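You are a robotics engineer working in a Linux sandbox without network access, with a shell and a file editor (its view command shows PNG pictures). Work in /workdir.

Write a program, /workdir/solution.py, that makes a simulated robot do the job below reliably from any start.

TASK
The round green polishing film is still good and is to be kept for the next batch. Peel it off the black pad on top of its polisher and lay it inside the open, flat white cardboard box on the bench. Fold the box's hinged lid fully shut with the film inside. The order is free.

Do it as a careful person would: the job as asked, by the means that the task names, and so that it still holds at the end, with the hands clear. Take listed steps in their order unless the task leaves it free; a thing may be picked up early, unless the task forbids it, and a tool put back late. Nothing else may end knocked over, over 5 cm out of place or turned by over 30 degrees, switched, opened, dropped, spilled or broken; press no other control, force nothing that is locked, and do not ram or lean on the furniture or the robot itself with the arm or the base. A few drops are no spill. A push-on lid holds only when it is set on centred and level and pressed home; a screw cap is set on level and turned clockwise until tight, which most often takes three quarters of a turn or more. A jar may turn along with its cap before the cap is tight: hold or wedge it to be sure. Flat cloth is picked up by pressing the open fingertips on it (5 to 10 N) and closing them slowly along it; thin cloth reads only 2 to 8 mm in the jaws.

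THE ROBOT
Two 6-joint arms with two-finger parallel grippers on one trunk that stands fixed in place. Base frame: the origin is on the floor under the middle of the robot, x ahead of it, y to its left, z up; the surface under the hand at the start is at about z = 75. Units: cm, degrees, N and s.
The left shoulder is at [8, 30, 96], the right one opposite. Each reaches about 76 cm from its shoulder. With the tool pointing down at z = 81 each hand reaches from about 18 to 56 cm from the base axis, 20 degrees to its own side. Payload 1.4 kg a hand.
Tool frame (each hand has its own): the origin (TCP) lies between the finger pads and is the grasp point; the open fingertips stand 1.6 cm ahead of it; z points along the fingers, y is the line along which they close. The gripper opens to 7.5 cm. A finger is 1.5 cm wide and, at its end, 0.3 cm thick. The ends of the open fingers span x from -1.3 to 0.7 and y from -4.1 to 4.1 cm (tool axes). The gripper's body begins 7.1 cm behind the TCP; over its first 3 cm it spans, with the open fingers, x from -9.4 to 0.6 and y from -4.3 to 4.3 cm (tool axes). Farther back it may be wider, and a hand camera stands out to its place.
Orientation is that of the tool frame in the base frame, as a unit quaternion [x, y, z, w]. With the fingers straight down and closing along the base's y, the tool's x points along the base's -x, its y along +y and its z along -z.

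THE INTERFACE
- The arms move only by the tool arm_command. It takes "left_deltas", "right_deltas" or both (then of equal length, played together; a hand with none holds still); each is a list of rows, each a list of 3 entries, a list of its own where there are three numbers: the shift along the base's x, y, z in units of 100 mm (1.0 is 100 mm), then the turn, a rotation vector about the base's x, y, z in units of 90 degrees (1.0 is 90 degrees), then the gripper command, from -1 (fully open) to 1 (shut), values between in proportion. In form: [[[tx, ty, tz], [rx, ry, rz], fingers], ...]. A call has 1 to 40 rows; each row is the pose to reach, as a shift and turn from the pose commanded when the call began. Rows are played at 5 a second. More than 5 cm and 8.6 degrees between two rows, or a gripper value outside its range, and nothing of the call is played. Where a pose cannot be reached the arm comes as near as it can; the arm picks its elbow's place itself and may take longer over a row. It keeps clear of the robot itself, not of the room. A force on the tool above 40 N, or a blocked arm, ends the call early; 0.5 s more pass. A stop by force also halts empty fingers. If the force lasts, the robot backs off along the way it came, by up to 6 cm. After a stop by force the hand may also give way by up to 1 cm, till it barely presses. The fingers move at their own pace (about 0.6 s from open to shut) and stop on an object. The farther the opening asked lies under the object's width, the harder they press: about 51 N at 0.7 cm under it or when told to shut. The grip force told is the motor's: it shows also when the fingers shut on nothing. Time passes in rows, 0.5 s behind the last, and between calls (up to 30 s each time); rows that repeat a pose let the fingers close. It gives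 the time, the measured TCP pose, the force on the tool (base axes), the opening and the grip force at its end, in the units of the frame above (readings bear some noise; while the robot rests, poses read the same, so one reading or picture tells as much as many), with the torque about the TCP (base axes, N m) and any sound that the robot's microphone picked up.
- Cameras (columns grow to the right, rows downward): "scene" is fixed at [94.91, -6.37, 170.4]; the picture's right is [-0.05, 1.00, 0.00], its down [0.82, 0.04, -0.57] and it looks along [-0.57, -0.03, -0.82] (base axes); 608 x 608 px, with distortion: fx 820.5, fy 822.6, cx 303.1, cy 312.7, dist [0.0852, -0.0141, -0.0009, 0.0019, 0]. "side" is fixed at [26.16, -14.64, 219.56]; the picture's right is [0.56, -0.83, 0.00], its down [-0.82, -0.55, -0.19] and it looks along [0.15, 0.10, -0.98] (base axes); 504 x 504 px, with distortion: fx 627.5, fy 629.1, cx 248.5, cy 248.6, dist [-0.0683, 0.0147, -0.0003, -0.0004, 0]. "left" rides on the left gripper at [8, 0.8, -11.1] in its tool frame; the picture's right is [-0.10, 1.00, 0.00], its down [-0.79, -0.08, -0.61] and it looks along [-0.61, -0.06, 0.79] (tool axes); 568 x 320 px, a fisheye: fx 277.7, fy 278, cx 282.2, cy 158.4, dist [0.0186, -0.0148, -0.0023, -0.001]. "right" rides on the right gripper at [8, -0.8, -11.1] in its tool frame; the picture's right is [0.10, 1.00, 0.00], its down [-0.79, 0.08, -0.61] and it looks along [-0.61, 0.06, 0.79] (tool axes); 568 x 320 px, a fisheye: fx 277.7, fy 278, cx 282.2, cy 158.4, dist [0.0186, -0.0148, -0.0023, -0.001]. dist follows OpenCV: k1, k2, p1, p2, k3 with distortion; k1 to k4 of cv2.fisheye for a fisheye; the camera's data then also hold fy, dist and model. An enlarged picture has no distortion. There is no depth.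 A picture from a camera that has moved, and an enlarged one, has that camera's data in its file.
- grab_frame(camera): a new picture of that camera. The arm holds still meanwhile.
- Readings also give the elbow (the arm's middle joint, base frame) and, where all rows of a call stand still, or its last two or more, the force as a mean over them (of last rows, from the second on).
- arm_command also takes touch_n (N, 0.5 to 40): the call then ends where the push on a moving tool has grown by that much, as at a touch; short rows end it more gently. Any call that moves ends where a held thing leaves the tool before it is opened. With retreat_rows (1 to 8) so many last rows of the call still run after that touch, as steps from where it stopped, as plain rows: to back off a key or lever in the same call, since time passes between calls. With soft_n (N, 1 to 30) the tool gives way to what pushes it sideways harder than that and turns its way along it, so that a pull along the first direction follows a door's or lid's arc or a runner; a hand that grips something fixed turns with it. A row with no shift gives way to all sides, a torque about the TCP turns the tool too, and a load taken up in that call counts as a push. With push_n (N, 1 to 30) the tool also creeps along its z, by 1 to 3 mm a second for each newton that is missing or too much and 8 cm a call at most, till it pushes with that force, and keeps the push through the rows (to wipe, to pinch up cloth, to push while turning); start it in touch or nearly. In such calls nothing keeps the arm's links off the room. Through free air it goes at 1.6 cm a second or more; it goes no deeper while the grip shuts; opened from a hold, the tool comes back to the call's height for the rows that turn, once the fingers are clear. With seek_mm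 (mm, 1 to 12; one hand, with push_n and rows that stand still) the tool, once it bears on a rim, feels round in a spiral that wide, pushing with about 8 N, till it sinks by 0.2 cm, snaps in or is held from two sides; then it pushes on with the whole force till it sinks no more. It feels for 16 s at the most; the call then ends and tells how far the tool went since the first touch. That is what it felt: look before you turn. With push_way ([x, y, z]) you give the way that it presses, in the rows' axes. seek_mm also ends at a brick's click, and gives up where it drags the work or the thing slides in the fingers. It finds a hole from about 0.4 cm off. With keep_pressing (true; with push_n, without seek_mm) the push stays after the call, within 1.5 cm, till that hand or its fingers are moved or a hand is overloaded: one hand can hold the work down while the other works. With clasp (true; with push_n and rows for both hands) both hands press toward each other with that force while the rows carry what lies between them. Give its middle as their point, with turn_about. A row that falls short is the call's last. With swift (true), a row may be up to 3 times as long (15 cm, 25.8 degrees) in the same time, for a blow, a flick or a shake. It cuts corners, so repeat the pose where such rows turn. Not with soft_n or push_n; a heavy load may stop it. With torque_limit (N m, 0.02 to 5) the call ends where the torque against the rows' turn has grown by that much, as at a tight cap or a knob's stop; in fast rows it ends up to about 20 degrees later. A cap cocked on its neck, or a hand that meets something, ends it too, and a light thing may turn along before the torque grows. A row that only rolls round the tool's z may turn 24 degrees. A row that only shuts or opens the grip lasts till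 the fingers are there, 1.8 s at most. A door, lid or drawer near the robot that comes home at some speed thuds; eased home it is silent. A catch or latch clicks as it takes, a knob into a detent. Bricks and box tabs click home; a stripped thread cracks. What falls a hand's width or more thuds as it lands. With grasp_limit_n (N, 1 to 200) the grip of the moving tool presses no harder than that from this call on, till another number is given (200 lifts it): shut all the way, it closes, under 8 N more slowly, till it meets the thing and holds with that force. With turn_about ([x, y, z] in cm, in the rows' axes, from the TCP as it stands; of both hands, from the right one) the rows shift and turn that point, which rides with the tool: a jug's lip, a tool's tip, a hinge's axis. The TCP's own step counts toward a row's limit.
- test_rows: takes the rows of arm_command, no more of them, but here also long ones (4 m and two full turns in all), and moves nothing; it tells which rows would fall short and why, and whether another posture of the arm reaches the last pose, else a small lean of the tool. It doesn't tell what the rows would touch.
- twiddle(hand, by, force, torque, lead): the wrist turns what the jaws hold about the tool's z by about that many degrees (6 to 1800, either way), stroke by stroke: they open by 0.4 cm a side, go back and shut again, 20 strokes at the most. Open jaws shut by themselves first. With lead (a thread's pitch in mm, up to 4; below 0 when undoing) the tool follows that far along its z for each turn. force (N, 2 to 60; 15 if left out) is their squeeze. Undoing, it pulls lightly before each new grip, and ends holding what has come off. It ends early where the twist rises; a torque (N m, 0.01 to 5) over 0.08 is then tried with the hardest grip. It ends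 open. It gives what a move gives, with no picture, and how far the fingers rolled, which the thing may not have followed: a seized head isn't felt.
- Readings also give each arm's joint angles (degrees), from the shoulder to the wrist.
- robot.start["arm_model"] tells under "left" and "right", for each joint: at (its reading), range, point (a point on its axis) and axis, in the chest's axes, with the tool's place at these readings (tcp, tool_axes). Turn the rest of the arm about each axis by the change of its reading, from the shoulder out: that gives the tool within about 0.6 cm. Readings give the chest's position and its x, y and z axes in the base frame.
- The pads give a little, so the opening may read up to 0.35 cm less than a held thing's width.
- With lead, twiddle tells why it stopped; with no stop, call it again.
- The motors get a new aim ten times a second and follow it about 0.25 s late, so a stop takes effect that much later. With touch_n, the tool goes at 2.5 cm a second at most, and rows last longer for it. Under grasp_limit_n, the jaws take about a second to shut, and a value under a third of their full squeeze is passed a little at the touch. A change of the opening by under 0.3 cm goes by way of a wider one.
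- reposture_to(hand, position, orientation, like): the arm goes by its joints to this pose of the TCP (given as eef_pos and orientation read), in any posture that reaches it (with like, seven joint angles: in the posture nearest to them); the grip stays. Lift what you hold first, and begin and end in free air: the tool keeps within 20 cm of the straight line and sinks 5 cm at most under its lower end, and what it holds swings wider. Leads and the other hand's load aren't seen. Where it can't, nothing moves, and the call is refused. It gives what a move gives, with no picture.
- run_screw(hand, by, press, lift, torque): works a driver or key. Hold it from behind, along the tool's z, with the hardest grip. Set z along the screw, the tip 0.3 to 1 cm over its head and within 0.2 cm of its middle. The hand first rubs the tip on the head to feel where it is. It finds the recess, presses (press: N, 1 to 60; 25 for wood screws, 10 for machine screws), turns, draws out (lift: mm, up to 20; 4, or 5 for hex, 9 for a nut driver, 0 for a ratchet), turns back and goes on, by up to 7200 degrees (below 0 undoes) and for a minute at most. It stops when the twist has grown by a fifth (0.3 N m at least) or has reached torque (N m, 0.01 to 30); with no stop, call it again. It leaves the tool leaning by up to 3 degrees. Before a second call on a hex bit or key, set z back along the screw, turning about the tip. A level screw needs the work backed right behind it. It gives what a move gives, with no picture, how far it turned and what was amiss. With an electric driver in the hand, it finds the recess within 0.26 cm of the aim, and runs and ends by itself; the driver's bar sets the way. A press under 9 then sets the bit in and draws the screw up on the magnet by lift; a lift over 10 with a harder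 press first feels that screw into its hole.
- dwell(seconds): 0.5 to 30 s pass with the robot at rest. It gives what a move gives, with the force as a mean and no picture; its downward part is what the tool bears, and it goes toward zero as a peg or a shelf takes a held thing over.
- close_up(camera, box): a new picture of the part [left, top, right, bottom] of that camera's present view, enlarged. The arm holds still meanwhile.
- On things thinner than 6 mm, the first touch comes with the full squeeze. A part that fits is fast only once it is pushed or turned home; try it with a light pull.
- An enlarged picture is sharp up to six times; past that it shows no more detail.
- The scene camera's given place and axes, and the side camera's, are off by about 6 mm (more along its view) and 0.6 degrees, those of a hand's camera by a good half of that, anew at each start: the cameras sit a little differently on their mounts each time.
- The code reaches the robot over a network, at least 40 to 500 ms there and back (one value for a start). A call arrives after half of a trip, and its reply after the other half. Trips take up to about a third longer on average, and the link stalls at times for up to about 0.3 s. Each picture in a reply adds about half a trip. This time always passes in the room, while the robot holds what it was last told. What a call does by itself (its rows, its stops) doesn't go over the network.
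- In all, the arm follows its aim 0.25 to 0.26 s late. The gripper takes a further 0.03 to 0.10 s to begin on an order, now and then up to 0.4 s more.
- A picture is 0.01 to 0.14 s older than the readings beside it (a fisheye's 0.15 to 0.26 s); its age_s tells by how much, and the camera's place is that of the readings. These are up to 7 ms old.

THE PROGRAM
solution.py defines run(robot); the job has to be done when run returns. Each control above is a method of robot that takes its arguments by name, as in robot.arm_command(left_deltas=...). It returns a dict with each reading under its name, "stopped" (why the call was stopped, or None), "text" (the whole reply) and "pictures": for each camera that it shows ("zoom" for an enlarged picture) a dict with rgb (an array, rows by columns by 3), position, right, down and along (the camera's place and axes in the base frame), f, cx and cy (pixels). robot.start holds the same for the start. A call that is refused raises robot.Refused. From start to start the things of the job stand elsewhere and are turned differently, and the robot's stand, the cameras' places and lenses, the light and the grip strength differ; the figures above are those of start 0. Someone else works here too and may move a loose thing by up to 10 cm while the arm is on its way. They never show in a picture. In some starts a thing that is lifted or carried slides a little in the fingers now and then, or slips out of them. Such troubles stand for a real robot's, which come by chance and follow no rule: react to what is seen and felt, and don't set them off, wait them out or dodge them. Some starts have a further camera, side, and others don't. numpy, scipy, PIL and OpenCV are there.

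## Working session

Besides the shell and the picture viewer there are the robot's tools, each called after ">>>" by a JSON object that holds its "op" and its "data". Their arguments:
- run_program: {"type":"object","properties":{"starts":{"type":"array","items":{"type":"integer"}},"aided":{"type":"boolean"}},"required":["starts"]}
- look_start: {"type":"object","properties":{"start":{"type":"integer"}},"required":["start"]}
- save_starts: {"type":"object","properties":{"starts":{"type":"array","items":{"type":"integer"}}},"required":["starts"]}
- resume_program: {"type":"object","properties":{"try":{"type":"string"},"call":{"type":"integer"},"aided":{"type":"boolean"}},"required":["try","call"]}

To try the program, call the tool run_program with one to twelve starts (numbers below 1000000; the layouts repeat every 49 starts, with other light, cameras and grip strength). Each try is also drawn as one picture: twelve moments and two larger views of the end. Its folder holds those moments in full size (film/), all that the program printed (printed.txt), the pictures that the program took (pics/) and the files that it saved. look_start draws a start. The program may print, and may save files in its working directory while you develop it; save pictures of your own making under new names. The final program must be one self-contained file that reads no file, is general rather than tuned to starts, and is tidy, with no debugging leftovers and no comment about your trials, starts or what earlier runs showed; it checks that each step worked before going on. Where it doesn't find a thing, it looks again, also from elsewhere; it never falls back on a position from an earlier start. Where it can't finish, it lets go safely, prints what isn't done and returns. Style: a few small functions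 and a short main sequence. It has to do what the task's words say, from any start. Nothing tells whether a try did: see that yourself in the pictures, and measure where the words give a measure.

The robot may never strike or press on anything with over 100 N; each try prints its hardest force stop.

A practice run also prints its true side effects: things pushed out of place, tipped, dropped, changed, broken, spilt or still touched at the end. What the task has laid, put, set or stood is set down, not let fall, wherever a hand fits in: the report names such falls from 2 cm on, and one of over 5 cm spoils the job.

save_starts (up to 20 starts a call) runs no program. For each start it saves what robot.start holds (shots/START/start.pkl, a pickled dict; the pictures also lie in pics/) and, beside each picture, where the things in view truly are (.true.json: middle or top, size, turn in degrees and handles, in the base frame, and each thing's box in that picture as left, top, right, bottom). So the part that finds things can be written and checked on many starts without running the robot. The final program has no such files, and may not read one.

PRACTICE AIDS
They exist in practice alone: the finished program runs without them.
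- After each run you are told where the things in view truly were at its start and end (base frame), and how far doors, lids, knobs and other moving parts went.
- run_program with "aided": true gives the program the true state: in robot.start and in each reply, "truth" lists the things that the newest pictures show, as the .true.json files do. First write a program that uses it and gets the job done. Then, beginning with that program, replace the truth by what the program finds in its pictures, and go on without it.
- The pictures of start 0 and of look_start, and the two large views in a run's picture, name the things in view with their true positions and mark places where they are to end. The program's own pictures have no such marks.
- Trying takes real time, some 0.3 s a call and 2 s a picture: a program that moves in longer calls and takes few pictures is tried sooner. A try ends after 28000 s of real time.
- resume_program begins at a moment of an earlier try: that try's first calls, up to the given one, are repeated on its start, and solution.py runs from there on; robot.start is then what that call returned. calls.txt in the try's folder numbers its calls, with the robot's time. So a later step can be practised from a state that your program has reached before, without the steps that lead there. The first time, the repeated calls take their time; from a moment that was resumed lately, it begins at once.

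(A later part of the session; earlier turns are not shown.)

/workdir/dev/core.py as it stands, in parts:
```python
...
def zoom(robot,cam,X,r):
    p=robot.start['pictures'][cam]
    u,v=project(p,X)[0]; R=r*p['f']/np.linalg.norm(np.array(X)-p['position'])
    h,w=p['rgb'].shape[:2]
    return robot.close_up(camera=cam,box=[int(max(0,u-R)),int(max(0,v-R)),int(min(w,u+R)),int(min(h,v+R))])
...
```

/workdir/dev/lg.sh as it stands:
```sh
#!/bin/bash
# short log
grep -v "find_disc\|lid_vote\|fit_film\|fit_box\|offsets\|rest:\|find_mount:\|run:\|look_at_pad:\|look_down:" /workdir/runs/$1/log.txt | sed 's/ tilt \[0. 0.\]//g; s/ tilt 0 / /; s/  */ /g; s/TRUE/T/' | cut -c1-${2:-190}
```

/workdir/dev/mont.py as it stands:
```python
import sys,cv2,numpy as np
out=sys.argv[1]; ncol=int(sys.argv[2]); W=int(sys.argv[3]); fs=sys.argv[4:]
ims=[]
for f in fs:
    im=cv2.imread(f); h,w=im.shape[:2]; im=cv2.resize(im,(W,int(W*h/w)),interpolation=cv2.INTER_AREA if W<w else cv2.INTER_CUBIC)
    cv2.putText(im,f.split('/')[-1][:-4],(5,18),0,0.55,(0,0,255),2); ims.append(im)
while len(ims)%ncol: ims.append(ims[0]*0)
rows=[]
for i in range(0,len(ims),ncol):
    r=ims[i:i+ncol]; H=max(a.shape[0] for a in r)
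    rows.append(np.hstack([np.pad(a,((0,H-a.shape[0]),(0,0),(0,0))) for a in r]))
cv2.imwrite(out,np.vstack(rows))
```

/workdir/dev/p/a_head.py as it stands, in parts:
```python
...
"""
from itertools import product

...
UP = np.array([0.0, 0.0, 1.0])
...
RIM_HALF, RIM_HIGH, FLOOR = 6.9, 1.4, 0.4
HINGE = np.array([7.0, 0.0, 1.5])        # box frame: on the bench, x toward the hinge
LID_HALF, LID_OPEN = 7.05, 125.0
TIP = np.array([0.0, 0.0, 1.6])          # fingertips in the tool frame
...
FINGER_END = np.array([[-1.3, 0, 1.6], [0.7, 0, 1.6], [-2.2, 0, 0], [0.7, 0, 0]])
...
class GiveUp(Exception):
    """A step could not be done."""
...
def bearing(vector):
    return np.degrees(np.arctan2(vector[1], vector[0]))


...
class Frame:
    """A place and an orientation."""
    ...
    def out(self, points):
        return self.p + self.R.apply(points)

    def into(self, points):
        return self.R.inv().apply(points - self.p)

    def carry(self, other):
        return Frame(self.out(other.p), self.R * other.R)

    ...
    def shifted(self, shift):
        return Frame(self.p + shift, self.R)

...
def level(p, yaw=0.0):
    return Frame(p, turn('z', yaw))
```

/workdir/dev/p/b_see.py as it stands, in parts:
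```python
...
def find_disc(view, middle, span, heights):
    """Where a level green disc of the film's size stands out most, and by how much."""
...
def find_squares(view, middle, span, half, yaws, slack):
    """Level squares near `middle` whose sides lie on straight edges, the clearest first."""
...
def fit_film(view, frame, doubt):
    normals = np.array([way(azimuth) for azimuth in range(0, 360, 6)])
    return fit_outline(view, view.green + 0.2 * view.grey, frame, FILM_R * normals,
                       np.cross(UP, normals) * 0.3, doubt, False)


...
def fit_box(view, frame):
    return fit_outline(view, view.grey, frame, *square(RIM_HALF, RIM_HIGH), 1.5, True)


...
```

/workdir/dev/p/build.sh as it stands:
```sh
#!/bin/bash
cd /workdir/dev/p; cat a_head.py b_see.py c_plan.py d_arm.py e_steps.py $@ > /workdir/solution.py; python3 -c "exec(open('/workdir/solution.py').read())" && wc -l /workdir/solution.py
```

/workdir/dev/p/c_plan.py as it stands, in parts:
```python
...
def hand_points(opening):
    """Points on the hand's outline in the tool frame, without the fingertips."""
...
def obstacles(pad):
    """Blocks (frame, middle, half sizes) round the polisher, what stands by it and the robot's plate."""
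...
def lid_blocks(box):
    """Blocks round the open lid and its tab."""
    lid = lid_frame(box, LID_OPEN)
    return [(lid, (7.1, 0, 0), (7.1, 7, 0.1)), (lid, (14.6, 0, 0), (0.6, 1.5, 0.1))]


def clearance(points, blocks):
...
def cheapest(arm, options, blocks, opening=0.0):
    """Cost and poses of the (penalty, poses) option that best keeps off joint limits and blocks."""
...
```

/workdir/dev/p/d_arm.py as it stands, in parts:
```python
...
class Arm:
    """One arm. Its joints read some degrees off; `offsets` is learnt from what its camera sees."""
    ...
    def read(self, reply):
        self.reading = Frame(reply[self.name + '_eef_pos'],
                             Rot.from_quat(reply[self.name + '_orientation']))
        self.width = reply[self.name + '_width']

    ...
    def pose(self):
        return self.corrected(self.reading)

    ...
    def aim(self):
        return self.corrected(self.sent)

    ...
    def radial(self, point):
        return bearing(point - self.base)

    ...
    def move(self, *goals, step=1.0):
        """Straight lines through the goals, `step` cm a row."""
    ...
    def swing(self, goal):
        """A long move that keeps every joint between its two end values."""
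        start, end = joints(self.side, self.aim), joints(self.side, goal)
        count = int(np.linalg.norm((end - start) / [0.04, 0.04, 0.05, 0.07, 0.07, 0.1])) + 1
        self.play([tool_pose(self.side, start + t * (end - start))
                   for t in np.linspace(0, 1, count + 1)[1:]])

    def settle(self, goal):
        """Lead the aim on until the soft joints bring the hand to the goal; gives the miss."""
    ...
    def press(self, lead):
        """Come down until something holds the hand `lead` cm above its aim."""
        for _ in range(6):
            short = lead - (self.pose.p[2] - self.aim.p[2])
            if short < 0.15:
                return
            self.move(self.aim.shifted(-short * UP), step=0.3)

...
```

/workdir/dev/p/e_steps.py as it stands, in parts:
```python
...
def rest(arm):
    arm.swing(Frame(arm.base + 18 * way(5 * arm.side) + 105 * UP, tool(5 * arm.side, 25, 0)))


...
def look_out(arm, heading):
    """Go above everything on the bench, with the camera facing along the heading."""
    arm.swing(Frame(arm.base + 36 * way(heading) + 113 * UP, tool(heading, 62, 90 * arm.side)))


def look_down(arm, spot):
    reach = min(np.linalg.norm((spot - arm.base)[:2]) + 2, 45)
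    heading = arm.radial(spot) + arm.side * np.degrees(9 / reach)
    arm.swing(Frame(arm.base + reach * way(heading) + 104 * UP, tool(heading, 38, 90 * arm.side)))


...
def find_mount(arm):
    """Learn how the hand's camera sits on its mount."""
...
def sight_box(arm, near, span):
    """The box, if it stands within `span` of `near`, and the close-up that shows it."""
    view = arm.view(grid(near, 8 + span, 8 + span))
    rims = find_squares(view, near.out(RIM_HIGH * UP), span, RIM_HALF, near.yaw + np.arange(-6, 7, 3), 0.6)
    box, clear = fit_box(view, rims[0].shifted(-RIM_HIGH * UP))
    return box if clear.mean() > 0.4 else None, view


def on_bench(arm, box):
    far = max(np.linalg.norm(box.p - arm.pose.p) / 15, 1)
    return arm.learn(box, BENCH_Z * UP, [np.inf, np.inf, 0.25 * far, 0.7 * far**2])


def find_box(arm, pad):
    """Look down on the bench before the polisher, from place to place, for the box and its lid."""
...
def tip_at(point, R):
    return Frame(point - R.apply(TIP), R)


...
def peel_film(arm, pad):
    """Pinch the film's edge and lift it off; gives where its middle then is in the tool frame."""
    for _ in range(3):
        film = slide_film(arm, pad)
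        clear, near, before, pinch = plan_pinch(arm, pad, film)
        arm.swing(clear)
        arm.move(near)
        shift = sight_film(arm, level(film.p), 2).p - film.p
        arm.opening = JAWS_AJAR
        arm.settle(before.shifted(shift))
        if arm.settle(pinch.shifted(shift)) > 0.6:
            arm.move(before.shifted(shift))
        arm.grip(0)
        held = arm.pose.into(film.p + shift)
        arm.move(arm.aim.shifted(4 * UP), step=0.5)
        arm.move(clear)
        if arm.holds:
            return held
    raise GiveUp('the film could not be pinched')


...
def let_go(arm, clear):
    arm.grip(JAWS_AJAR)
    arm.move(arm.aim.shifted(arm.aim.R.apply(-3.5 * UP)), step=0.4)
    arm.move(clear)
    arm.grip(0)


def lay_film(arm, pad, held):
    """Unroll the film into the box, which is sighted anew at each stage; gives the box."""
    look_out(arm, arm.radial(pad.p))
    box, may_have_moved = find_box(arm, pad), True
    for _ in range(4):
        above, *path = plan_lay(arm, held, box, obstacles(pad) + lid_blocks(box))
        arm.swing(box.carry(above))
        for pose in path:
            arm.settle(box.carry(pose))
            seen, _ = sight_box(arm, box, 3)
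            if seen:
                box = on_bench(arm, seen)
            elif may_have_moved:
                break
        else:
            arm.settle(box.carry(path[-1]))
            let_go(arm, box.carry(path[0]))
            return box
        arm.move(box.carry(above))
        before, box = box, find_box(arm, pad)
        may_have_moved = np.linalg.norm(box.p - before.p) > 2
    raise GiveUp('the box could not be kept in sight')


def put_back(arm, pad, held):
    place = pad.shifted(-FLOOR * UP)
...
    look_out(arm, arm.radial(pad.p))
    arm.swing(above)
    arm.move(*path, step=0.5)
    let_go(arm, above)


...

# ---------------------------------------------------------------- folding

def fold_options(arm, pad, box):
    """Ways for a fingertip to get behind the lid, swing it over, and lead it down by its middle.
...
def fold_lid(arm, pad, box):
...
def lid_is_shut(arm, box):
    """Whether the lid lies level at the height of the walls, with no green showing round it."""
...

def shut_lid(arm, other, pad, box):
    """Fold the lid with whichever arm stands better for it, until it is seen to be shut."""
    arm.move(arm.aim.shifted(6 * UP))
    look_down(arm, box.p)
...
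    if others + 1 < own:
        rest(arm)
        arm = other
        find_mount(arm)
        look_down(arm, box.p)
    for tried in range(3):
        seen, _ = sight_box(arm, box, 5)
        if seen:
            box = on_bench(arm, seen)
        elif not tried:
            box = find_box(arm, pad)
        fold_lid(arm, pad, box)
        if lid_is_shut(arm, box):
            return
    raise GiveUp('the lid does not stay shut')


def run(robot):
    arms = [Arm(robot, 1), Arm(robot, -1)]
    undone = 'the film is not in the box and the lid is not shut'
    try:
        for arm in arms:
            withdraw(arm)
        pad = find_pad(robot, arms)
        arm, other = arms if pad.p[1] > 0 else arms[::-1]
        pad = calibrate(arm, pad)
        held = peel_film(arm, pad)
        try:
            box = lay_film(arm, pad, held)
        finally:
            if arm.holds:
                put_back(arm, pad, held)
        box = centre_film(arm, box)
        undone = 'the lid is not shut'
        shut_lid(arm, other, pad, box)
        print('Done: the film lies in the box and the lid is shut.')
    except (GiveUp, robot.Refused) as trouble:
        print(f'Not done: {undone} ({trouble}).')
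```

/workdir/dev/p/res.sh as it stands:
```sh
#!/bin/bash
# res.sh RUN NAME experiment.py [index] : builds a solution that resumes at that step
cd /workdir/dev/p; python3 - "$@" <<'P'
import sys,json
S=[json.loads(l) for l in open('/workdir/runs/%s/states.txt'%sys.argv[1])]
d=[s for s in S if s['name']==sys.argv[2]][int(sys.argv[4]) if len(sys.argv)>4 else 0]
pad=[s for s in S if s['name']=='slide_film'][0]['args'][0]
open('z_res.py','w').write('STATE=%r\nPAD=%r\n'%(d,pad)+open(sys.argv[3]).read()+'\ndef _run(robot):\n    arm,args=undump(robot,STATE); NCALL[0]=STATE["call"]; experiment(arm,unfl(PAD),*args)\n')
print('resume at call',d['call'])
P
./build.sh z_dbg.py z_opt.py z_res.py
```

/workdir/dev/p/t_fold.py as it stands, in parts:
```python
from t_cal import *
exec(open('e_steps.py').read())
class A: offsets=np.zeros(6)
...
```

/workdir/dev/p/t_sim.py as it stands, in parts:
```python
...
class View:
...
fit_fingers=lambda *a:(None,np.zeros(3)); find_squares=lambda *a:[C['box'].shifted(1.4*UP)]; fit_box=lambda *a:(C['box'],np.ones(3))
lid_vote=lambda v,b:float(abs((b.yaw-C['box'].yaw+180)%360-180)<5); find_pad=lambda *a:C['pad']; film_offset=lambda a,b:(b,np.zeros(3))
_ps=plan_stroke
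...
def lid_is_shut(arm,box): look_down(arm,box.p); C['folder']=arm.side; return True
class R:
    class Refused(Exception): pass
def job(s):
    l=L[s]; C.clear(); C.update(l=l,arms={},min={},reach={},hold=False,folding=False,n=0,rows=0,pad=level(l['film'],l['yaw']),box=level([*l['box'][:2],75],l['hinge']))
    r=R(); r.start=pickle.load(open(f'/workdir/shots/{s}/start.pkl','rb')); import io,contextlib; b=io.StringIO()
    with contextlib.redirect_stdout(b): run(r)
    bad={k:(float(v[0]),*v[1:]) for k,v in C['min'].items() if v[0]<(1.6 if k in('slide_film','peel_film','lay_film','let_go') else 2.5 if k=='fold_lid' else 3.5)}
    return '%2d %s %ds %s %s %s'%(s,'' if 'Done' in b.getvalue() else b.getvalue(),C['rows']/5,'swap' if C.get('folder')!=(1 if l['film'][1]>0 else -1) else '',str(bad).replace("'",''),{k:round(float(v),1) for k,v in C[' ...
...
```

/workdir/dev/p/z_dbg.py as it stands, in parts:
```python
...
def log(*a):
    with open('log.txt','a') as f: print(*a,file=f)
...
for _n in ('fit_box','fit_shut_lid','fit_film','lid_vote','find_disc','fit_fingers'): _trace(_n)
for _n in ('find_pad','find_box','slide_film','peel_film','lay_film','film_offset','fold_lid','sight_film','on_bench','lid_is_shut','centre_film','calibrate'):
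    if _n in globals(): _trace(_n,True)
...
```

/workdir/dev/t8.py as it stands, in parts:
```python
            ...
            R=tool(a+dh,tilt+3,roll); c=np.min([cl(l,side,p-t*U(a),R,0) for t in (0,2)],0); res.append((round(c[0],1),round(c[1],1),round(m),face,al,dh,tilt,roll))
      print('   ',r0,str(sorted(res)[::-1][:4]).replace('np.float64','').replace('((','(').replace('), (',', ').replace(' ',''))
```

View /tmp/m.png

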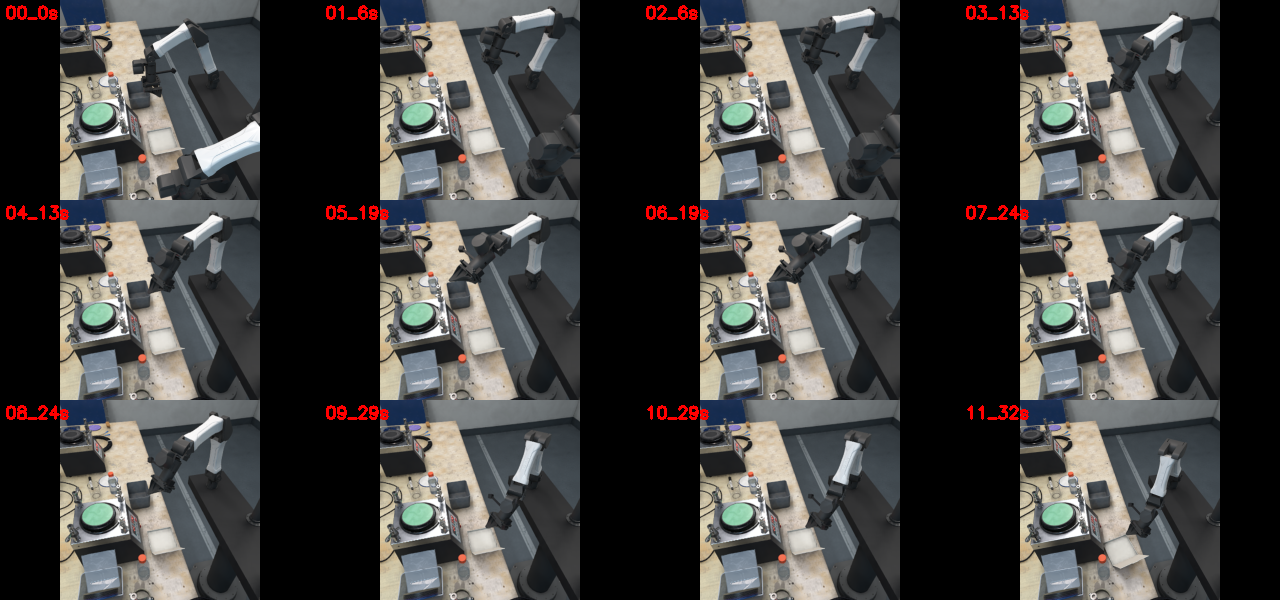

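```bash
cd /workdir/dev/p; sed -n 1,25p t_sight.py; cat > t_off.py <<'E'
import sys,glob,json,re,os
for f in ('a_head','b_see','c_plan','d_arm','e_steps'): exec(open(f+'.py').read())
np.set_printoptions(precision=2,suppress=True,linewidth=200)
def load(f):
    p=json.load(open(f[:-4]+'.json')); p['rgb']=cv2.imread(f)[...,::-1]; return p
for d in sorted(glob.glob('/workdir/runs/025*')+glob.glob('/workdir/runs/021*')):
    T=open(d+'/log.txt').read().split('\n'); i=[k for k,l in enumerate(T) if 'centre_film ->' in l][0]
    l=[l for l in T[i:] if 'on_bench ->' in l][0]
    m=re.search(r'<\[(.*?)\] yaw (\S+)',l); box=level(np.array(m[1].split(),float),float(m[2])); tr=re.search(r'inbox \[(.*?)\]',l)
    Z=sorted(glob.glob(d+'/pics/*zoom.png')); v=View(load(Z[-2]),level([0,0,0]))
    rims=find_squares(v,box.out(RIM_HIGH*UP),5,RIM_HALF,box.yaw+np.arange(-6,7,3),.6); seen,cl=fit_box(v,rims[0].shifted(-RIM_HIGH*UP))
    score,disc=find_disc(v,seen.p,8,[seen.p[2]+FLOOR]); f,c2=fit_film(v,Frame(disc.p,seen.R),.5); o=seen.into(f.p)
    eye=seen.into(v.eye); ray=(o-eye); flat=eye+ray*(FLOOR-eye[2])/ray[2]
    print(d[-11:],'clear %.2f %.2f score %.0f'%(cl.mean(),c2.mean(),score),o,flat[:2],'true',tr and tr[1],re.search(r'> (\[[^\]]*\])( TRUE|$| $)',[l for l in T if 'film_offset ->' in l][-1])[1])
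E
python3 t_off.py
```

```text
from t_cal import *
import json,re,os
def dataset(runs):
    D=[]
    for r in runs:
        base=f'/workdir/runs/{r}'; lines=open(base+'/log.txt').read().split('\n')
        if not os.path.exists(base+'/states.txt'): continue
        S=[json.loads(l) for l in open(base+'/states.txt')]; st=[s for s in S if s['name'] in ('film_offset','centre_film','find_box','lay_film') and s['side']==S[0]['side']][-1]
        side=st['side']; off=np.array(st['offsets']); mount=Frame(st['mount'][0],Rot.from_quat(st['mount'][1]))
        calls=[l.split() for l in open(base+'/calls.txt')]; zc=[int(c[0]) for c in calls if c[-1]=='close_up' or 'close_up' in c]
        zs=sorted(glob.glob(base+'/pics/*zoom.png')); assert len(zs)==len(zc),(r,len(zs),len(zc))
        ref=[l for l in lines if 'on_bench ->' in l and int(l.split()[0][1:])<=st['call']+2][-1]; m=re.search(r'<\[(.*?)\] yaw (\S+)',ref); ref=level([float(x) for x in m[1].split()],float(m[2])); ref.p[2]=75
        for l in lines:
            if 'fit_box ->' in l:
                n=int(l.split()[0][1:]); f=zs[zc.index(n)]
                pic=loadpic(f); full=loadpic(sorted(x for x in glob.glob(base+'/pics/*.png') if x<f and ('left' in x or 'right' in x))[-1]); P=tcp(full,side)
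                if ('left' if side>0 else 'right') not in sorted(x for x in glob.glob(base+'/pics/*.png') if x<f and ('left' in x or 'right' in x))[-1]: continue
                err=tool_pose(side,joints(side,P)+off).carry(mount).carry(P.inverse())
                D.append((r,n,View(pic,err),ref,f))
    return D
def draw(v,box,col,im):
    cv2.polylines(im,[(16*v.pixels(box.out(np.array([[1,1,0],[1,-1,0],[-1,-1,0],[-1,1,0]])*6.9+1.4*UP))).round().astype(np.int32)],True,col,1,cv2.LINE_AA,4)
if __name__=='__main__':
    D=dataset(['015_start0','015_start7','016_start0','016_start13','016_start16','016_start19','020_start10','020_start19','020_start46'])
    pickle.dump([(r,n,v.picture,v.eye,v.axes,ref.p,ref.yaw,f) for r,n,v,ref,f in D],open('/tmp/sights.pkl','wb')); print(len(D))
021_start17 clear 0.62 0.58 score 37 [-0.33  0.31  0.43] [-0.35  0.31] true -0.41  0.39 -0.3  [-0.32  0.35  0.  ]
021_start19 clear 0.49 0.51 score 41 [-0.11 -0.37  0.42] [-0.13 -0.37] true -0.08 -0.3  -0.3  [-0.07 -0.37  0.  ]
021_start22 clear 0.65 0.56 score 40 [-0.23  0.03  0.38] [-0.24  0.04] true -0.34  0.11 -0.3  [-0.27  0.08  0.  ]
021_start23 clear 0.70 0.59 score 44 [0.27 0.11 0.34] [0.29 0.11] true  0.34  0.11 -0.3  [0.34 0.12 0.  ]
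021_start24 clear 0.62 0.60 score 40 [0.05 0.38 0.4 ] [0.05 0.38] true None [0.09 0.36 0.  ]
021_start46 clear 0.68 0.59 score 40 [-0.31  0.19  0.65] [-0.3   0.36] true -0.27  0.31 -0.3  [-0.33  0.34  0.  ]
/025_start0 clear 0.47 0.57 score 24 [-2.29 -0.32  0.54] [-2.39 -0.35] true  0.25 -0.26 -0.3  [ 0.34 -0.34  0.  ]
025_start15 clear 0.67 0.58 score 29 [ 0.13 -0.4   0.37] [ 0.14 -0.39] true  0.18 -0.36 -0.3  [ 0.21 -0.37  0.  ]
025_start16 clear 0.55 0.55 score 34 [-0.17  0.33  0.38] [-0.15  0.34] true None [-0.12  0.37  0.  ]
025_start28 clear 0.70 0.62 score 39 [-0.01 -0.34  0.43] [-0.03 -0.34] true -0.03 -0.4  -0.3  [ 0.02 -0.37  0.  ]
025_start34 clear 0.66 0.55 score 33 [ 0.29 -0.34  0.39] [ 0.29 -0.34] true  0.3 -0.3 -0.2 [ 0.38 -0.33  0.  ]
025_start40 clear 0.64 0.63 score 44 [-0.32  0.34  0.53] [-0.38  0.33] true -0.31  0.4  -0.2  [-0.28  0.42  0.  ]
025_start47 clear 0.66 0.55 score 42 [0.27 0.16 0.35] [0.29 0.16] true  0.39  0.16 -0.3  [0.37 0.18 0.  ]
/025_start5 clear 0.64 0.59 score 41 [-0.    0.28  0.37] [0.01 0.28] true  0.09  0.3  -0.3  [0.08 0.32 0.  ]
```

```bash
cd /workdir/runs; grep -A40 "centre_film ->" 025_start0/log.txt | grep -v "^#" | cut -c1-200; Z=$(ls 025_start0/pics/*zoom.png | tail -3); python3 ../dev/mont.py /tmp/m.png 3 420 $Z
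```

```text
   #89 centre_film -> <[ 47.07 -14.37  75.04] yaw 80.1 tilt [0. 0.]> TRUE film [45.1, -14.9, 75.4] top 75.6 box [44.8, -15.1, 75.7] yaw -11.0 tilt 0 hinge 80 lid 125.0 inbox [ 0.25 -0.26 -0.3 ]
   #97 fit_fingers -> <[ 0.87  0.07 -0.31] yaw -0.0 tilt [-0.1  0.2]> clear 0.82 [0.77 0.82 0.84 0.83] 
   #100 fit_box -> <[ 44.26 -15.28  74.91] yaw 80.3 tilt [ 0.  -0.7]> clear 0.50 [0.23 0.8  0.16 0.82] 
   offsets [-0.   0.  -0.  -0.1  0.1 -0.1]
   #100 on_bench -> <[ 44.26 -15.45  75.01] yaw 80.3 tilt [0. 0.]> TRUE film [45.1, -14.9, 75.4] top 75.6 box [44.8, -15.1, 75.7] yaw -11.0 tilt 0 hinge 80 lid 125.0 inbox [ 0.25 -0.26 -0.3 ]
   choose pen 3.73 reach 5.4 clear 3.1 heading -70 tilt 35 q [-18.  66.  79. 143.  27. -44.]
   !! None ['heard: thud']
   #107 fold_lid -> None TRUE film [45.1, -15.0, 75.4] top 75.6 box [44.7, -15.2, 75.7] yaw -10.0 tilt 0 hinge 80 lid -0.0 inbox [ 0.27 -0.36 -0.3 ]
   #110 fit_shut_lid -> <[ 44.45 -15.54  76.56] yaw 80.8 tilt [1.7 1. ]> clear 0.81 [0.76 0.89 0.8  0.81] 
   #110 lid_is_shut -> True TRUE film [45.1, -15.0, 75.4] top 75.6 box [44.7, -15.2, 75.7] yaw -10.0 tilt 0 hinge 80 lid -0.0 inbox [ 0.27 -0.36 -0.3 ]
END TRUE film [45.1, -15.0, 75.4] top 75.6 box [44.7, -15.2, 75.7] yaw -10.0 tilt 0 hinge 80 lid -0.0 inbox [ 0.27 -0.36 -0.3 ]
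```

View /tmp/m.png

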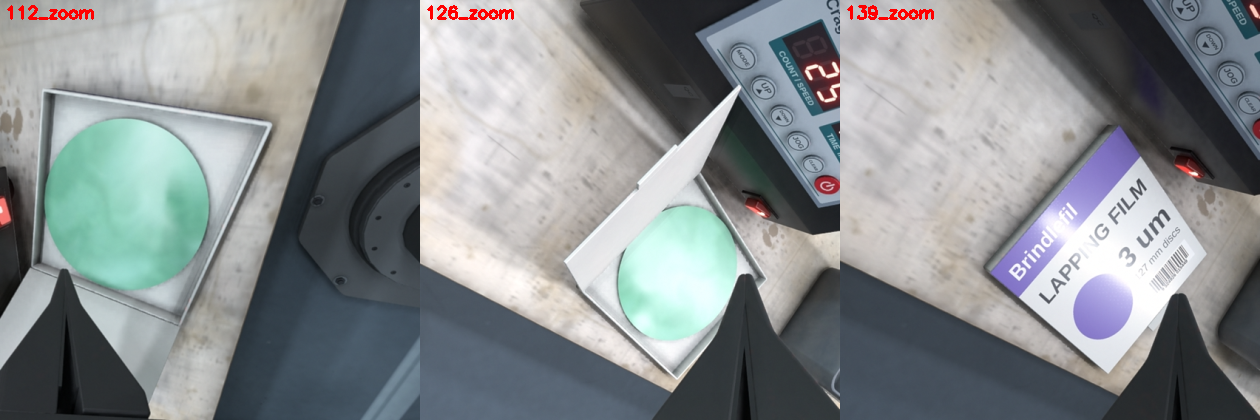

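```bash
cd /workdir/runs; python3 - <<'E'
import glob,re,numpy as np
for d in sorted(glob.glob('020*')+glob.glob('021*')+glob.glob('025*')):
    o=[]
    for l in open(d+'/log.txt'):
        if 'fit_box ->' in l:
            m=re.search(r'clear (\S+) \[(.*?)\]',l); s=np.array(m[2].split(),float); o.append('%.2f/%.2f'%(float(m[1]),s.reshape(2,2).max(0).min()))
        if 'centre_film ->' in l: o.append('|')
    print(d,*o)
E
```

```text
020_start10 0.77/0.81 0.76/0.81 0.73/0.85 0.70/0.85 0.61/0.76 0.59/0.76 0.73/0.83 | 0.69/0.75
020_start19 0.59/0.70 0.49/0.71 0.65/0.71 0.43/0.41 0.16/0.04 0.51/0.52 0.62/0.75 0.58/0.74 0.53/0.57 0.51/0.56 0.65/0.77 | 0.56/0.76 0.41/0.32 0.05/0.07 0.08/0.06 0.08/0.07
020_start24
020_start46 0.62/0.67 0.47/0.50 0.38/0.38 0.51/0.55 0.38/0.41 0.49/0.51 0.39/0.37 0.39/0.26 0.30/0.19 0.52/0.61 0.40/0.37 0.39/0.24 0.32/0.25
021_start17 0.57/0.65 0.58/0.66 0.63/0.50 0.65/0.57 0.58/0.60 0.53/0.58 0.65/0.53 | 0.62/0.67
021_start19 0.60/0.71 0.50/0.72 0.65/0.72 0.44/0.41 0.18/0.08 0.50/0.51 0.64/0.76 0.61/0.76 0.55/0.63 0.52/0.60 0.67/0.77 | 0.49/0.46
021_start22 0.68/0.73 0.69/0.74 0.68/0.76 0.64/0.76 0.58/0.74 0.55/0.72 0.69/0.77 | 0.65/0.75
021_start23 0.76/0.76 0.79/0.80 0.70/0.81 0.69/0.79 0.64/0.75 0.58/0.73 0.72/0.81 | 0.70/0.73
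021_start24 0.74/0.75 0.56/0.78 0.68/0.79 0.64/0.80 0.59/0.74 0.58/0.72 0.74/0.82 | 0.62/0.60
021_start46 0.66/0.69 0.49/0.58 0.57/0.50 0.56/0.46 0.46/0.52 0.35/0.33 0.52/0.60 0.58/0.52 0.56/0.46 0.45/0.49 0.37/0.33 0.60/0.59 | 0.67/0.74
025_start0 0.67/0.76 0.74/0.82 0.71/0.82 0.69/0.82 0.63/0.79 0.59/0.77 0.73/0.82 | 0.50/0.23
025_start15 0.77/0.83 0.78/0.84 0.71/0.82 0.66/0.82 0.62/0.76 0.59/0.76 0.72/0.83 | 0.67/0.75
025_start16 0.75/0.78 0.61/0.77 0.79/0.78 0.65/0.76 0.71/0.80 0.68/0.78 0.63/0.76 0.58/0.74 0.72/0.81 | 0.55/0.45
025_start28 0.71/0.80 0.69/0.75 0.65/0.50 0.63/0.53 0.59/0.64 0.55/0.64 0.67/0.61 | 0.70/0.69
025_start34 0.76/0.80 0.79/0.82 0.72/0.84 0.70/0.84 0.64/0.76 0.58/0.76 0.77/0.85 | 0.66/0.69
025_start40 0.59/0.66 0.61/0.68 0.60/0.43 0.62/0.53 0.56/0.59 0.49/0.59 0.67/0.57 | 0.64/0.69
025_start47 0.74/0.75 0.78/0.79 0.72/0.81 0.70/0.80 0.66/0.80 0.60/0.78 0.76/0.83 | 0.66/0.70
025_start5 0.76/0.77 0.78/0.79 0.70/0.79 0.71/0.83 0.64/0.80 0.56/0.72 0.74/0.82 | 0.64/0.66
```

```bash
cd /workdir/dev/p; python3 - <<'E'
s=open('e_steps.py').read()
s=s.replace('''    """Pinch the film's edge and lift it off; gives where its middle then is in the tool frame."""''','''    """Pinch the film's edge and lift it off; gives where its middle lay, and that in the tool frame."""''')
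s=s.replace('''        held = arm.pose.into(film.p + shift)
''','''        held = arm.pose.into(film.p + shift)
''').replace("            return held\n","            return film.p + shift, held\n")
a=s.index('def put_back'); b=s.index('# ---------------------------------------------------------------- folding')
s=s[:a]+'''def put_back(arm, pad, held, spot):
    place = level(spot - FLOOR * UP, bearing(pad.p - spot))
    above, *path = [place.carry(pose) for pose in plan_lay(arm, held, place, obstacles(pad))]
    arm.move(arm.pose.shifted(6 * UP))
    look_out(arm, arm.radial(pad.p))
    arm.swing(above)
    arm.move(*path, step=0.5)
    let_go(arm, above)


def film_offset(view, box):
    """Where the film's middle lies in the box."""
    score, disc = find_disc(view, box.p, 8, [box.p[2] + FLOOR])
    if score < 15:
        raise GiveUp('the film is not seen in the box')
    return box.into(fit_film(view, Frame(disc.p, box.R), 0.5)[0].p) * [1, 1, 0]


def draw_film(arm, spot, shift):
    """Set a fingertip on the film at a spot and draw it along."""
    above = arm.aim
    arm.move(tip_at(spot + 1.5 * UP, above.R))
    arm.move(arm.aim.shifted(-1.5 * UP), step=0.3)
    arm.press(1.2)
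    goal = arm.pose.p + shift
    for _ in range(3):
        arm.move(arm.aim.shifted((goal - arm.pose.p) * [1, 1, 0]), step=0.2)
    arm.move(arm.pose.shifted(2 * UP), step=0.5)
    arm.move(above)


def centre_film(arm, pad, held, box):
    """See that the film lies within the walls, and draw it there if it does not; gives the box."""
    for _ in range(5):
        seen, view = sight_box(arm, box, 3)
        if not seen:
            box = find_box(arm, pad)
            arm.swing(box.carry(plan_lay(arm, held, box, obstacles(pad) + lid_blocks(box))[0]))
            continue
        offset, box = film_offset(view, seen), on_bench(arm, seen)
        if np.abs(offset).max() < SLACK:
            return box
        draw_film(arm, box.out(offset / 2 + FLOOR * UP), -box.R.apply(offset))
    raise GiveUp('the film does not lie flat in the box')


'''+s[b:]
a=s.index('def shut_lid'); b=s.index('def run')
s=s[:a]+'''def follow_box(arm, pad, box):
    """The filled box as it now stands; the film in it makes up for walls that are hard to see."""
    seen, view = sight_box(arm, box, 5)
    if not seen:
        return find_box(arm, pad)
    offset = film_offset(view, seen)
    return on_bench(arm, seen.shifted(seen.R.apply(offset - np.clip(offset, -SLACK, SLACK))))


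def shut_lid(arm, other, pad, box):
    """Fold the lid with whichever arm stands better for it, until it is seen to be shut."""
    arm.move(arm.aim.shifted(6 * UP))
    look_down(arm, box.p)
    own, others = (cheapest(each, fold_options(each, pad, box), obstacles(pad))[0] for each in (arm, other))
    if others + 1 < own:
        rest(arm)
        arm = other
        find_mount(arm)
        look_down(arm, box.p)
    box = follow_box(arm, pad, box)
    for _ in range(3):
        fold_lid(arm, pad, box)
        if lid_is_shut(arm, box):
            return
        with suppress(GiveUp):                 # a lid that is partly shut hides the box
            box = follow_box(arm, pad, box)
    raise GiveUp('the lid does not stay shut')


'''+s[b:]
s=s.replace('''        held = peel_film(arm, pad)
''','''        spot, held = peel_film(arm, pad)
''').replace("put_back(arm, pad, held)\n","put_back(arm, pad, held, spot)\n").replace("box = centre_film(arm, box)","box = centre_film(arm, pad, held, box)")
open('e_steps.py','w').write(s)
s=open('a_head.py').read()
s=s.replace("from itertools","from contextlib import suppress\nfrom itertools").replace("HINGE = np","SLACK = 0.5                              # how far off its middle the box holds the film flat\nHINGE = np",1)
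open('a_head.py','w').write(s)
E
cat > x_nudge.py <<'E'
SHOTS=[]
_pl=plan_lay
def plan_lay(*a): return [p.shifted(np.array(OFF)) for p in _pl(*a)]
OFF=[0.3,1.6,0]
def experiment(arm,pad,_,held):
    PADS.append(pad); box=lay_film(arm,pad,held); centre_film(arm,pad,held,box)
E
sed -i "s/'film_offset','fold_lid'/'film_offset','follow_box','draw_film','fold_lid'/" z_dbg.py; ./res.sh 025_start28 lay_film x_nudge.py
```

```text
resume at call 56
964 /workdir/solution.py
```

>>> {"op": "resume_program", "data": {"try": "025_start28", "call": 56, "aided": true}}

```text
start 28: the program ran to its end; ended at 180 s after 40 calls; force stops 0; side effects: none; picture: runs/030_start28/film.png
truly, at the start (base frame, cm): polishing film middle [71.8, 3.1, 101.9]; lapping film box middle [42.3, 12.4, 75.7], turned 4.0 degrees; film box lid middle [41.5, 23.4, 82.3], turned to 125.0 degrees (shut 0.0, open 125.0); waste water tub middle [51.0, -28.5, 80.0], turned -90.0 degrees; short-tailed cable coil middle [37.4, 52.3, 76.1], turned -90.0 degrees; bottle cap middle [56.3, 21.7, 90.2], turned -70.0 degrees; water bottle middle [56.3, 21.7, 82.8], turned -70.0 degrees; mains switch middle [53.4, 43.4, 78.5], turned to 12.0 degrees (shut -12.0, open 12.0); bottle cap middle [66.0, -40.5, 90.2], turned -70.0 degrees; water bottle middle [66.0, -40.5, 82.8], turned -70.0 degrees; start key middle [55.4, 46.2, 87.0], slid to -0.0 (shut 0.0, open 0.1); mains switch middle [53.9, -5.2, 78.5], turned to 12.0 degrees (shut -12.0, open 12.0); clear key middle [55.4, 48.4, 87.0], slid to -0.0 (shut 0.0, open 0.1); masking tape roll middle [59.4, 32.3, 76.0], turned -60.0 degrees; start key middle [55.9, -2.5, 87.0], slid to -0.0 (shut 0.0, open 0.1); jog key middle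 [55.4, 50.6, 87.0], slid to -0.0 (shut 0.0, open 0.1)
truly, at the end (base frame, cm): polishing film middle [42.5, 12.4, 75.4]; lapping film box middle [42.3, 12.4, 75.7], turned 4.0 degrees; film box lid middle [41.5, 23.4, 82.3], turned to 125.0 degrees (shut 0.0, open 125.0); mode key middle [56.1, 8.7, 87.0], slid to -0.0 (shut 0.0, open 0.1); up key middle [56.0, 6.5, 87.0], slid to -0.0 (shut 0.0, open 0.1); down key middle [56.0, 4.2, 87.0], slid to -0.0 (shut 0.0, open 0.1); jog key middle [56.0, 2.0, 87.0], slid to -0.0 (shut 0.0, open 0.1); bottle cap middle [56.3, 21.7, 90.2], turned -70.0 degrees; water bottle middle [56.3, 21.7, 82.8], turned -70.0 degrees; clear key middle [55.9, -0.3, 87.0], slid to -0.0 (shut 0.0, open 0.1); start key middle [55.9, -2.5, 87.0], slid to -0.0 (shut 0.0, open 0.1); mains switch middle [53.9, -5.2, 78.5], turned to 12.0 degrees (shut -12.0, open 12.0); front left clamp lever middle [61.4, 13.6, 104.3], turned to 0.0 degrees (shut 0.0, open 115.0); masking tape roll middle [59.4, 32.3, 76.0], turned -60.0 degrees; second fibre polisher middle [68.6, 2.8, 91.2], turned -91.0 degrees; front right clamp lever middle [61.9, -7.9, 104.3], turned to 0.0 degrees (shut 0.0, open 115.0)
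truly, parts that move: film box lid turns from 0 (shut) to 125 (open) degrees: 125 at the start, 125 to 125 on the way, 125 at the end; mains switch turns from -12 (shut) to 12 (open) degrees: 12 at the start, 12 to 12 on the way, 12 at the end; start key slides from 0 (shut) to 1 (open) mm: -0 at the start, -0 to -0 on the way, -0 at the end; mains switch turns from -12 (shut) to 12 (open) degrees: 12 at the start, 12 to 12 on the way, 12 at the end; clear key slides from 0 (shut) to 1 (open) mm: -0 at the start, -0 to -0 on the way, -0 at the end; jog key slides from 0 (shut) to 1 (open) mm: -0 at the start, -0 to -0 on the way, -0 at the end; mains switch turns from -12 (shut) to 12 (open) degrees: 12 at the start, 12 to 12 on the way, 12 at the end; front right clamp lever turns from 0 (shut) to 115 (open) degrees: 0 at the start, 0 to 112 on the way, 0 at the end
```

```bash
cd /workdir/runs; /workdir/dev/lg.sh 030_start28 | sed -n '/let_go/,$p'; python3 ../dev/mont.py /tmp/m.png 4 320 $(ls 030_start28/pics/*zoom.png | tail -4)
```

```text
#80 let_go:689 l t 154.7 cmd [35.72 11.74 78.45] lag [0.02 0.03 0.03] dR [-0. -0.1 -0.3] w 2.22 F [ 0.6 -0.3 0.6] cl 3.3 el 116
#81 let_go:690 l t 157.3 cmd [33.98 11.63 81.48] lag [ 0.19 -0.15 -0.27] dR [-0.4 0.1 -0.5] w 2.22 F [ 1.8 -1.7 -1.6] cl 3.6 el 116
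#82 let_go:691 l t 159.9 cmd [39.08 11.95 87.7 ] lag [-0.27 0.19 -0.57] dR [0.6 0.4 0.4] w 2.22 F [-0.9 -1. -4.5] cl 7.0 el 104
#83 let_go:692 l t 161.8 cmd [39.08 11.95 87.7 ] lag [-0.28 0.14 -0.57] dR [0.7 0.5 0.2] w 0.0 F [ 0.6 -0.6 -1.2] cl 13.1 el 104
 #83 lay_film -> <[41.88 11.86 74.91] yaw 93.5> T film [41.5, 12.4, 75.6] top 76.6 box [42.3, 12.4, 75.7] yaw 4.0 hinge 94 lid 125.0 inbox [ 0.06 0.8 -0.1 ]
 #85 film_offset -> [0.12 0.75 0. ] T film [41.5, 12.4, 75.6] top 76.6 box [42.3, 12.4, 75.7] yaw 4.0 hinge 94 lid 125.0 inbox [ 0.06 0.8 -0.1 ]
 #85 on_bench -> <[41.92 12.1 75.04] yaw 93.7> T film [41.5, 12.4, 75.6] top 76.6 box [42.3, 12.4, 75.7] yaw 4.0 hinge 94 lid 125.0 inbox [ 0.06 0.8 -0.1 ]
#86 draw_film:740 l t 165.9 cmd [40.75 12.09 78.32] lag [ 0.08 -0.17 0.46] dR [-0. -0.7 0.2] w 0.0 F [-0.5 -1.4 2.4] cl 3.7 el 105
#87 draw_film:741 l t 167.9 cmd [40.75 12.09 76.82] lag [ 0.12 -0.14 0.48] dR [-0. -0.7 0.2] w 0.0 F [-1.2 -0.6 1.5] cl 2.2 el 108
#88 draw_film:742+ l t 169.3 cmd [40.75 12.09 76.11] lag [ 0.34 -0.24 0.96] dR [-0.2 -1.3 0.2] w 0.0 F [-1.5 0. 4. ] cl 1.5 el 108
#89 draw_film:742+ l t 170.3 cmd [40.75 12.09 75.87] lag [ 0.48 -0.29 1.13] dR [-0.1 -1.8 0.3] w 0.0 F [-5.7 2.7 7.8] cl 1.3 el 109
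#90 draw_film:745 l t 171.9 cmd [41.5 12.01 75.87] lag [ 0.52 -0.26 1.15] dR [ 0. -2.3 0.2] w 0.0 F [-4. 2.2 3.7] cl 1.3 el 107
#91 draw_film:745 l t 172.9 cmd [41.46 11.98 75.87] lag [ 0.56 -0.24 1.17] dR [-0.1 -2.2 0.2] w 0.0 F [-3.5 1. 4.1] cl 1.3 el 107
#92 draw_film:745 l t 173.8 cmd [41.41 11.96 75.87] lag [ 0.61 -0.23 1.17] dR [-0.1 -2.2 0.2] w 0.0 F [-1.7 -0.6 4.3] cl 1.3 el 107
#93 draw_film:746 l t 176.0 cmd [42.02 11.73 79.04] lag [-0.27 0.19 -0.71] dR [ 0.5 0.8 -0. ] w 0.0 F [ 0.9 0.7 -2.3] cl 1.7 el 106
#94 draw_film:747 l t 178.7 cmd [39.06 11.96 87.69] lag [-0.07 0.27 -0.53] dR [ 0.7 0.4 -0. ] w 0.0 F [-0.4 1.1 -2.3] cl 5.2 el 104
 #94 draw_film -> None T film [42.5, 12.4, 75.4] top 75.7 box [42.3, 12.4, 75.7] yaw 4.0 hinge 94 lid 125.0 inbox [-0.01 -0.2 -0.3 ]
 #96 film_offset -> [ 0.01 -0.2 0. ] T film [42.5, 12.4, 75.4] top 75.7 box [42.3, 12.4, 75.7] yaw 4.0 hinge 94 lid 125.0 inbox [-0.01 -0.2 -0.3 ]
 #96 on_bench -> <[41.87 11.94 75.04] yaw 93.5> T film [42.5, 12.4, 75.4] top 75.7 box [42.3, 12.4, 75.7] yaw 4.0 hinge 94 lid 125.0 inbox [-0.01 -0.2 -0.3 ]
 #96 centre_film -> <[41.87 11.94 75.04] yaw 93.5> T film [42.5, 12.4, 75.4] top 75.7 box [42.3, 12.4, 75.7] yaw 4.0 hinge 94 lid 125.0 inbox [-0.01 -0.2 -0.3 ]
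END T film [42.5, 12.4, 75.4] top 75.7 box [42.3, 12.4, 75.7] yaw 4.0 hinge 94 lid 125.0 inbox [-0.01 -0.2 -0.3 ]
```

View /tmp/m.png

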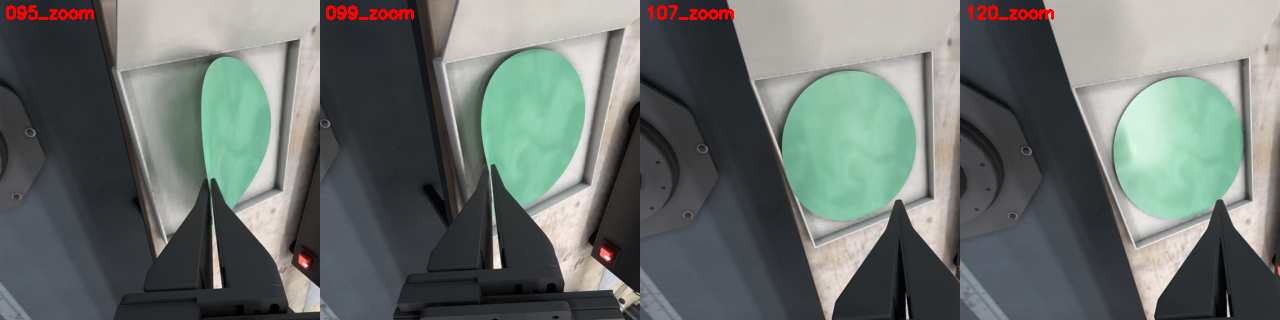

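```bash
cd /workdir/dev/p; sed -i 's/film_offset=lambda a,b:(b,np.zeros(3))/film_offset=lambda a,b:np.zeros(3)/' t_sim.py; python3 - <<'E'
s=open('t_sim.py').read()
if 'PUTBACK' not in s:
    s=s.replace("class R:\n","if len(sys.argv)>2: # PUTBACK\n    def lay_film(arm,pad,held):\n        look_out(arm, arm.radial(pad.p)); find_box(arm,pad); raise GiveUp('Done')\nclass R:\n")
    s=s.replace("'lay_film','let_go')","'lay_film','let_go','put_back')")
open('t_sim.py','w').write(s)
E
python3 t_sim.py "range(49)" pb | cut -c1-230 | grep -i "put_back\|Not done\|let_go" 
```

```text
19  131s swap {withdraw: (2.6, tub, tip), look_at_pad<slide_film: (3.3, post, finger), slide_film: (1.5, platen, finger)} {'put_back': 1.1, 'let_go': 1.1}
21  112s swap {withdraw: (2.7, tub, tip)} {'put_back': 2.5, 'let_go': 2.5}
24  125s swap {withdraw: (1.7, body2, cam)} {'slide_film': 2.0, 'put_back': 1.8, 'let_go': 1.4}
29  112s swap {withdraw: (2.6, tub, tip)} {'put_back': 2.5, 'let_go': 2.5}
```

```bash
cd /workdir/dev/p; python3 t_sim.py "range(49)" | cut -c1-260
```

```text
 0  145s  {} 
 1  162s swap {withdraw: (2.6, tub, tip), fold_lid: (2.4, lid, finger)} 
 2  146s  {} 
 3  169s swap {} 
 4  169s swap {} 
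 5  170s swap {} {'slide_film': 2.2}
 6  146s  {} 
 7  162s swap {withdraw: (2.7, tub, tip)} 
 8  146s  {} 
 9  140s  {fold_lid: (0.6, lid, tip)} 
10  174s swap {withdraw: (1.7, body, body)} 
11  168s swap {} 
12  149s  {look_down<lid_is_shut: (3.4, body, tip)} 
13  150s  {} {'slide_film': 2.2, 'lay_film': 2.5, 'shut_lid': 2.5}
14  146s  {} 
15  166s swap {fold_lid: (1.3, lid, finger)} 
16  183s swap {} {'peel_film': 2.0}
17  146s  {withdraw: (0.0, lid, tip)} 
18  169s swap {} 
19  162s  {withdraw: (2.6, tub, tip), look_at_pad<slide_film: (3.3, post, finger), slide_film: (1.5, platen, finger)} {'fold_lid': 2.4}
20  147s  {} 
21  169s swap {withdraw: (2.7, tub, tip)} 
22  144s  {} 
23  169s swap {withdraw: (2.7, tub, tip), fold_lid: (0.0, lid, tip)} 
24  184s swap {withdraw: (1.7, body2, cam)} {'slide_film': 2.0}
25  164s swap {fold_lid: (2.1, lid, finger)} 
26  169s swap {} 
27  144s  {withdraw: (2.7, tub, tip)} 
28  147s  {withdraw: (2.1, lid, tip)} {'slide_film': 2.2}
29  146s  {withdraw: (2.6, tub, tip)} 
30  153s  {} 
31  169s swap {} 
32  143s  {} 
33  146s  {} 
34  169s swap {} 
35  165s swap {} 
36  150s  {} {'slide_film': 2.2}
37  170s swap {fold_lid: (2.3, lid, finger)} {'slide_film': 2.2}
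38  147s  {} 
39  150s  {} 
40  151s  {} 
41  148s  {} {'slide_film': 2.2}
42  146s  {} 
43  169s swap {} {'slide_film': 2.2}
44  145s  {} 
45  143s  {withdraw: (2.4, lid, tip)} 
46  166s  {look_at_pad<slide_film: (3.1, post, finger), slide_film: (1.5, platen, finger), peel_film: (1.5, post, tip)} 
47  158s swap {withdraw: (2.7, tub, tip), fold_lid: (0.0, lid, tip)} 
48  161s swap {withdraw: (2.7, tub, tip)} 
```

```bash
cd /workdir/dev/p; grep -n "def liddist" -A10 ../plan.py; cat > /tmp/t.py <<'E'
import sys; sys.argv=['x','0']
exec(open('t_sim.py').read().split("if __name__")[0])
_play=play
def play2(s,poses):
    fn=[f.function for f in inspect.stack(0)[1:6]]
    if 'fold_lid' in fn and not C['folding']:
        H=np.vstack([hand_points(0),FINGER_END])
        print(fn[0],len(poses),'exact',[round(clearance(p.out(H),lid_blocks(C['box'])),1) for p in poses[::2]+poses[-1:]],'tipz',[round(p.out(TIP)[2]) for p in poses[::4]])
    _play(s,poses)
Arm.play=play2
for k in (9,23,47,15): print(job(k))
E
python3 /tmp/t.py | sed 's/np.float64//g; s/[()]//g'
```

```text
61:def liddist(l,P,ang=125):
62-    Q=Rot.from_euler('z',-l['hinge'],degrees=True).apply(P-l['box']*[1,1,0])-[7,0,76.5]
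63-    e=np.array([-np.cos(np.radians(ang)),0,np.sin(np.radians(ang))]); n=np.array([e[2],0,-e[0]])
64-    return bx(np.c_[Q@e,Q[:,1],Q@n],[7.5,0,0],[7.6,7.1,.1])
 9  140s  {play2: 0.6, lid, tip} 
23  169s swap {play2: 0.0, lid, tip} 
47  158s swap {play2: 0.0, lid, tip} 
15  166s swap {play2: 1.3, lid, finger} 
```

```bash
cd /workdir/dev/p; sed -i "s/^    fn=\[f.function for f in inspect.stack(0)\[1:6\]\]/    fn=[f.function for f in inspect.stack(0)[1:6]]; import builtins/; s/        print(fn\[0\]/        print(file=sys.stderr,*(fn[0]/; s/for p in poses\[::4\]\])/for p in poses[::4]]))/" /tmp/t.py; python3 /tmp/t.py 2>&1 | sed 's/np.float64//g; s/[()]//g'
```

```text
swing 33 exact [20.6, 20.0, 19.2, 18.3, 17.3, 16.0, 14.8, 13.4, 12.1, 11.0, 10.1, 9.5, 9.1, 9.1, 9.3, 9.7, 10.2, 10.2] tipz [102, 101, 100, 99, 98, 98, 98, 98, 98]
move 14 exact [9.3, 7.7, 6.1, 4.8, 3.5, 2.6, 2.6, 2.0] tipz [97, 93, 89, 86]
swing 22 exact [15.2, 13.6, 12.2, 11.2, 10.5, 9.9, 9.6, 9.7, 9.8, 9.7, 9.7, 9.8] tipz [102, 101, 100, 99, 98, 97]
move 13 exact [8.9, 7.2, 5.6, 4.0, 2.5, 1.5, 1.0, 1.0] tipz [96, 92, 89, 85]
swing 24 exact [15.1, 13.3, 11.7, 10.4, 9.5, 8.9, 8.6, 8.5, 8.7, 9.1, 9.6, 10.3, 10.5] tipz [102, 100, 99, 98, 97, 97]
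move 14 exact [9.6, 7.8, 6.1, 4.6, 3.2, 2.2, 1.9, 1.7] tipz [97, 93, 89, 86]
swing 14 exact [13.7, 12.2, 10.8, 9.8, 9.0, 8.7, 8.9, 9.2] tipz [102, 99, 96, 94]
move 13 exact [8.4, 7.2, 6.3, 5.8, 4.8, 3.9, 2.8, 2.8] tipz [92, 89, 85, 82]
 9  140s  {play2: 0.6, lid, tip} 
23  169s swap {play2: 0.0, lid, tip} 
47  158s swap {play2: 0.0, lid, tip} 
15  166s swap {play2: 1.3, lid, finger} 
```

```bash
cd /workdir/dev/p; python3 - <<'E'
s=open('e_steps.py').read()
s=s.replace('''        print(f'Not done: {undone} ({trouble}).')
''','''        print(f'Not done: {undone} ({trouble}).')
        with suppress(GiveUp, robot.Refused):
            for arm in arms:
                arm.move(arm.pose.shifted(5 * UP))
''')
s=s.replace('''            arm.settle(box.carry(pose))
            seen, _''','''            arm.settle(box.carry(pose))
            if not arm.holds:
                raise GiveUp('the film slipped out of the fingers')
            seen, _''')
open('e_steps.py','w').write(s)
E
./build.sh z_dbg.py z_opt.py
```

```text
958 /workdir/solution.py
```

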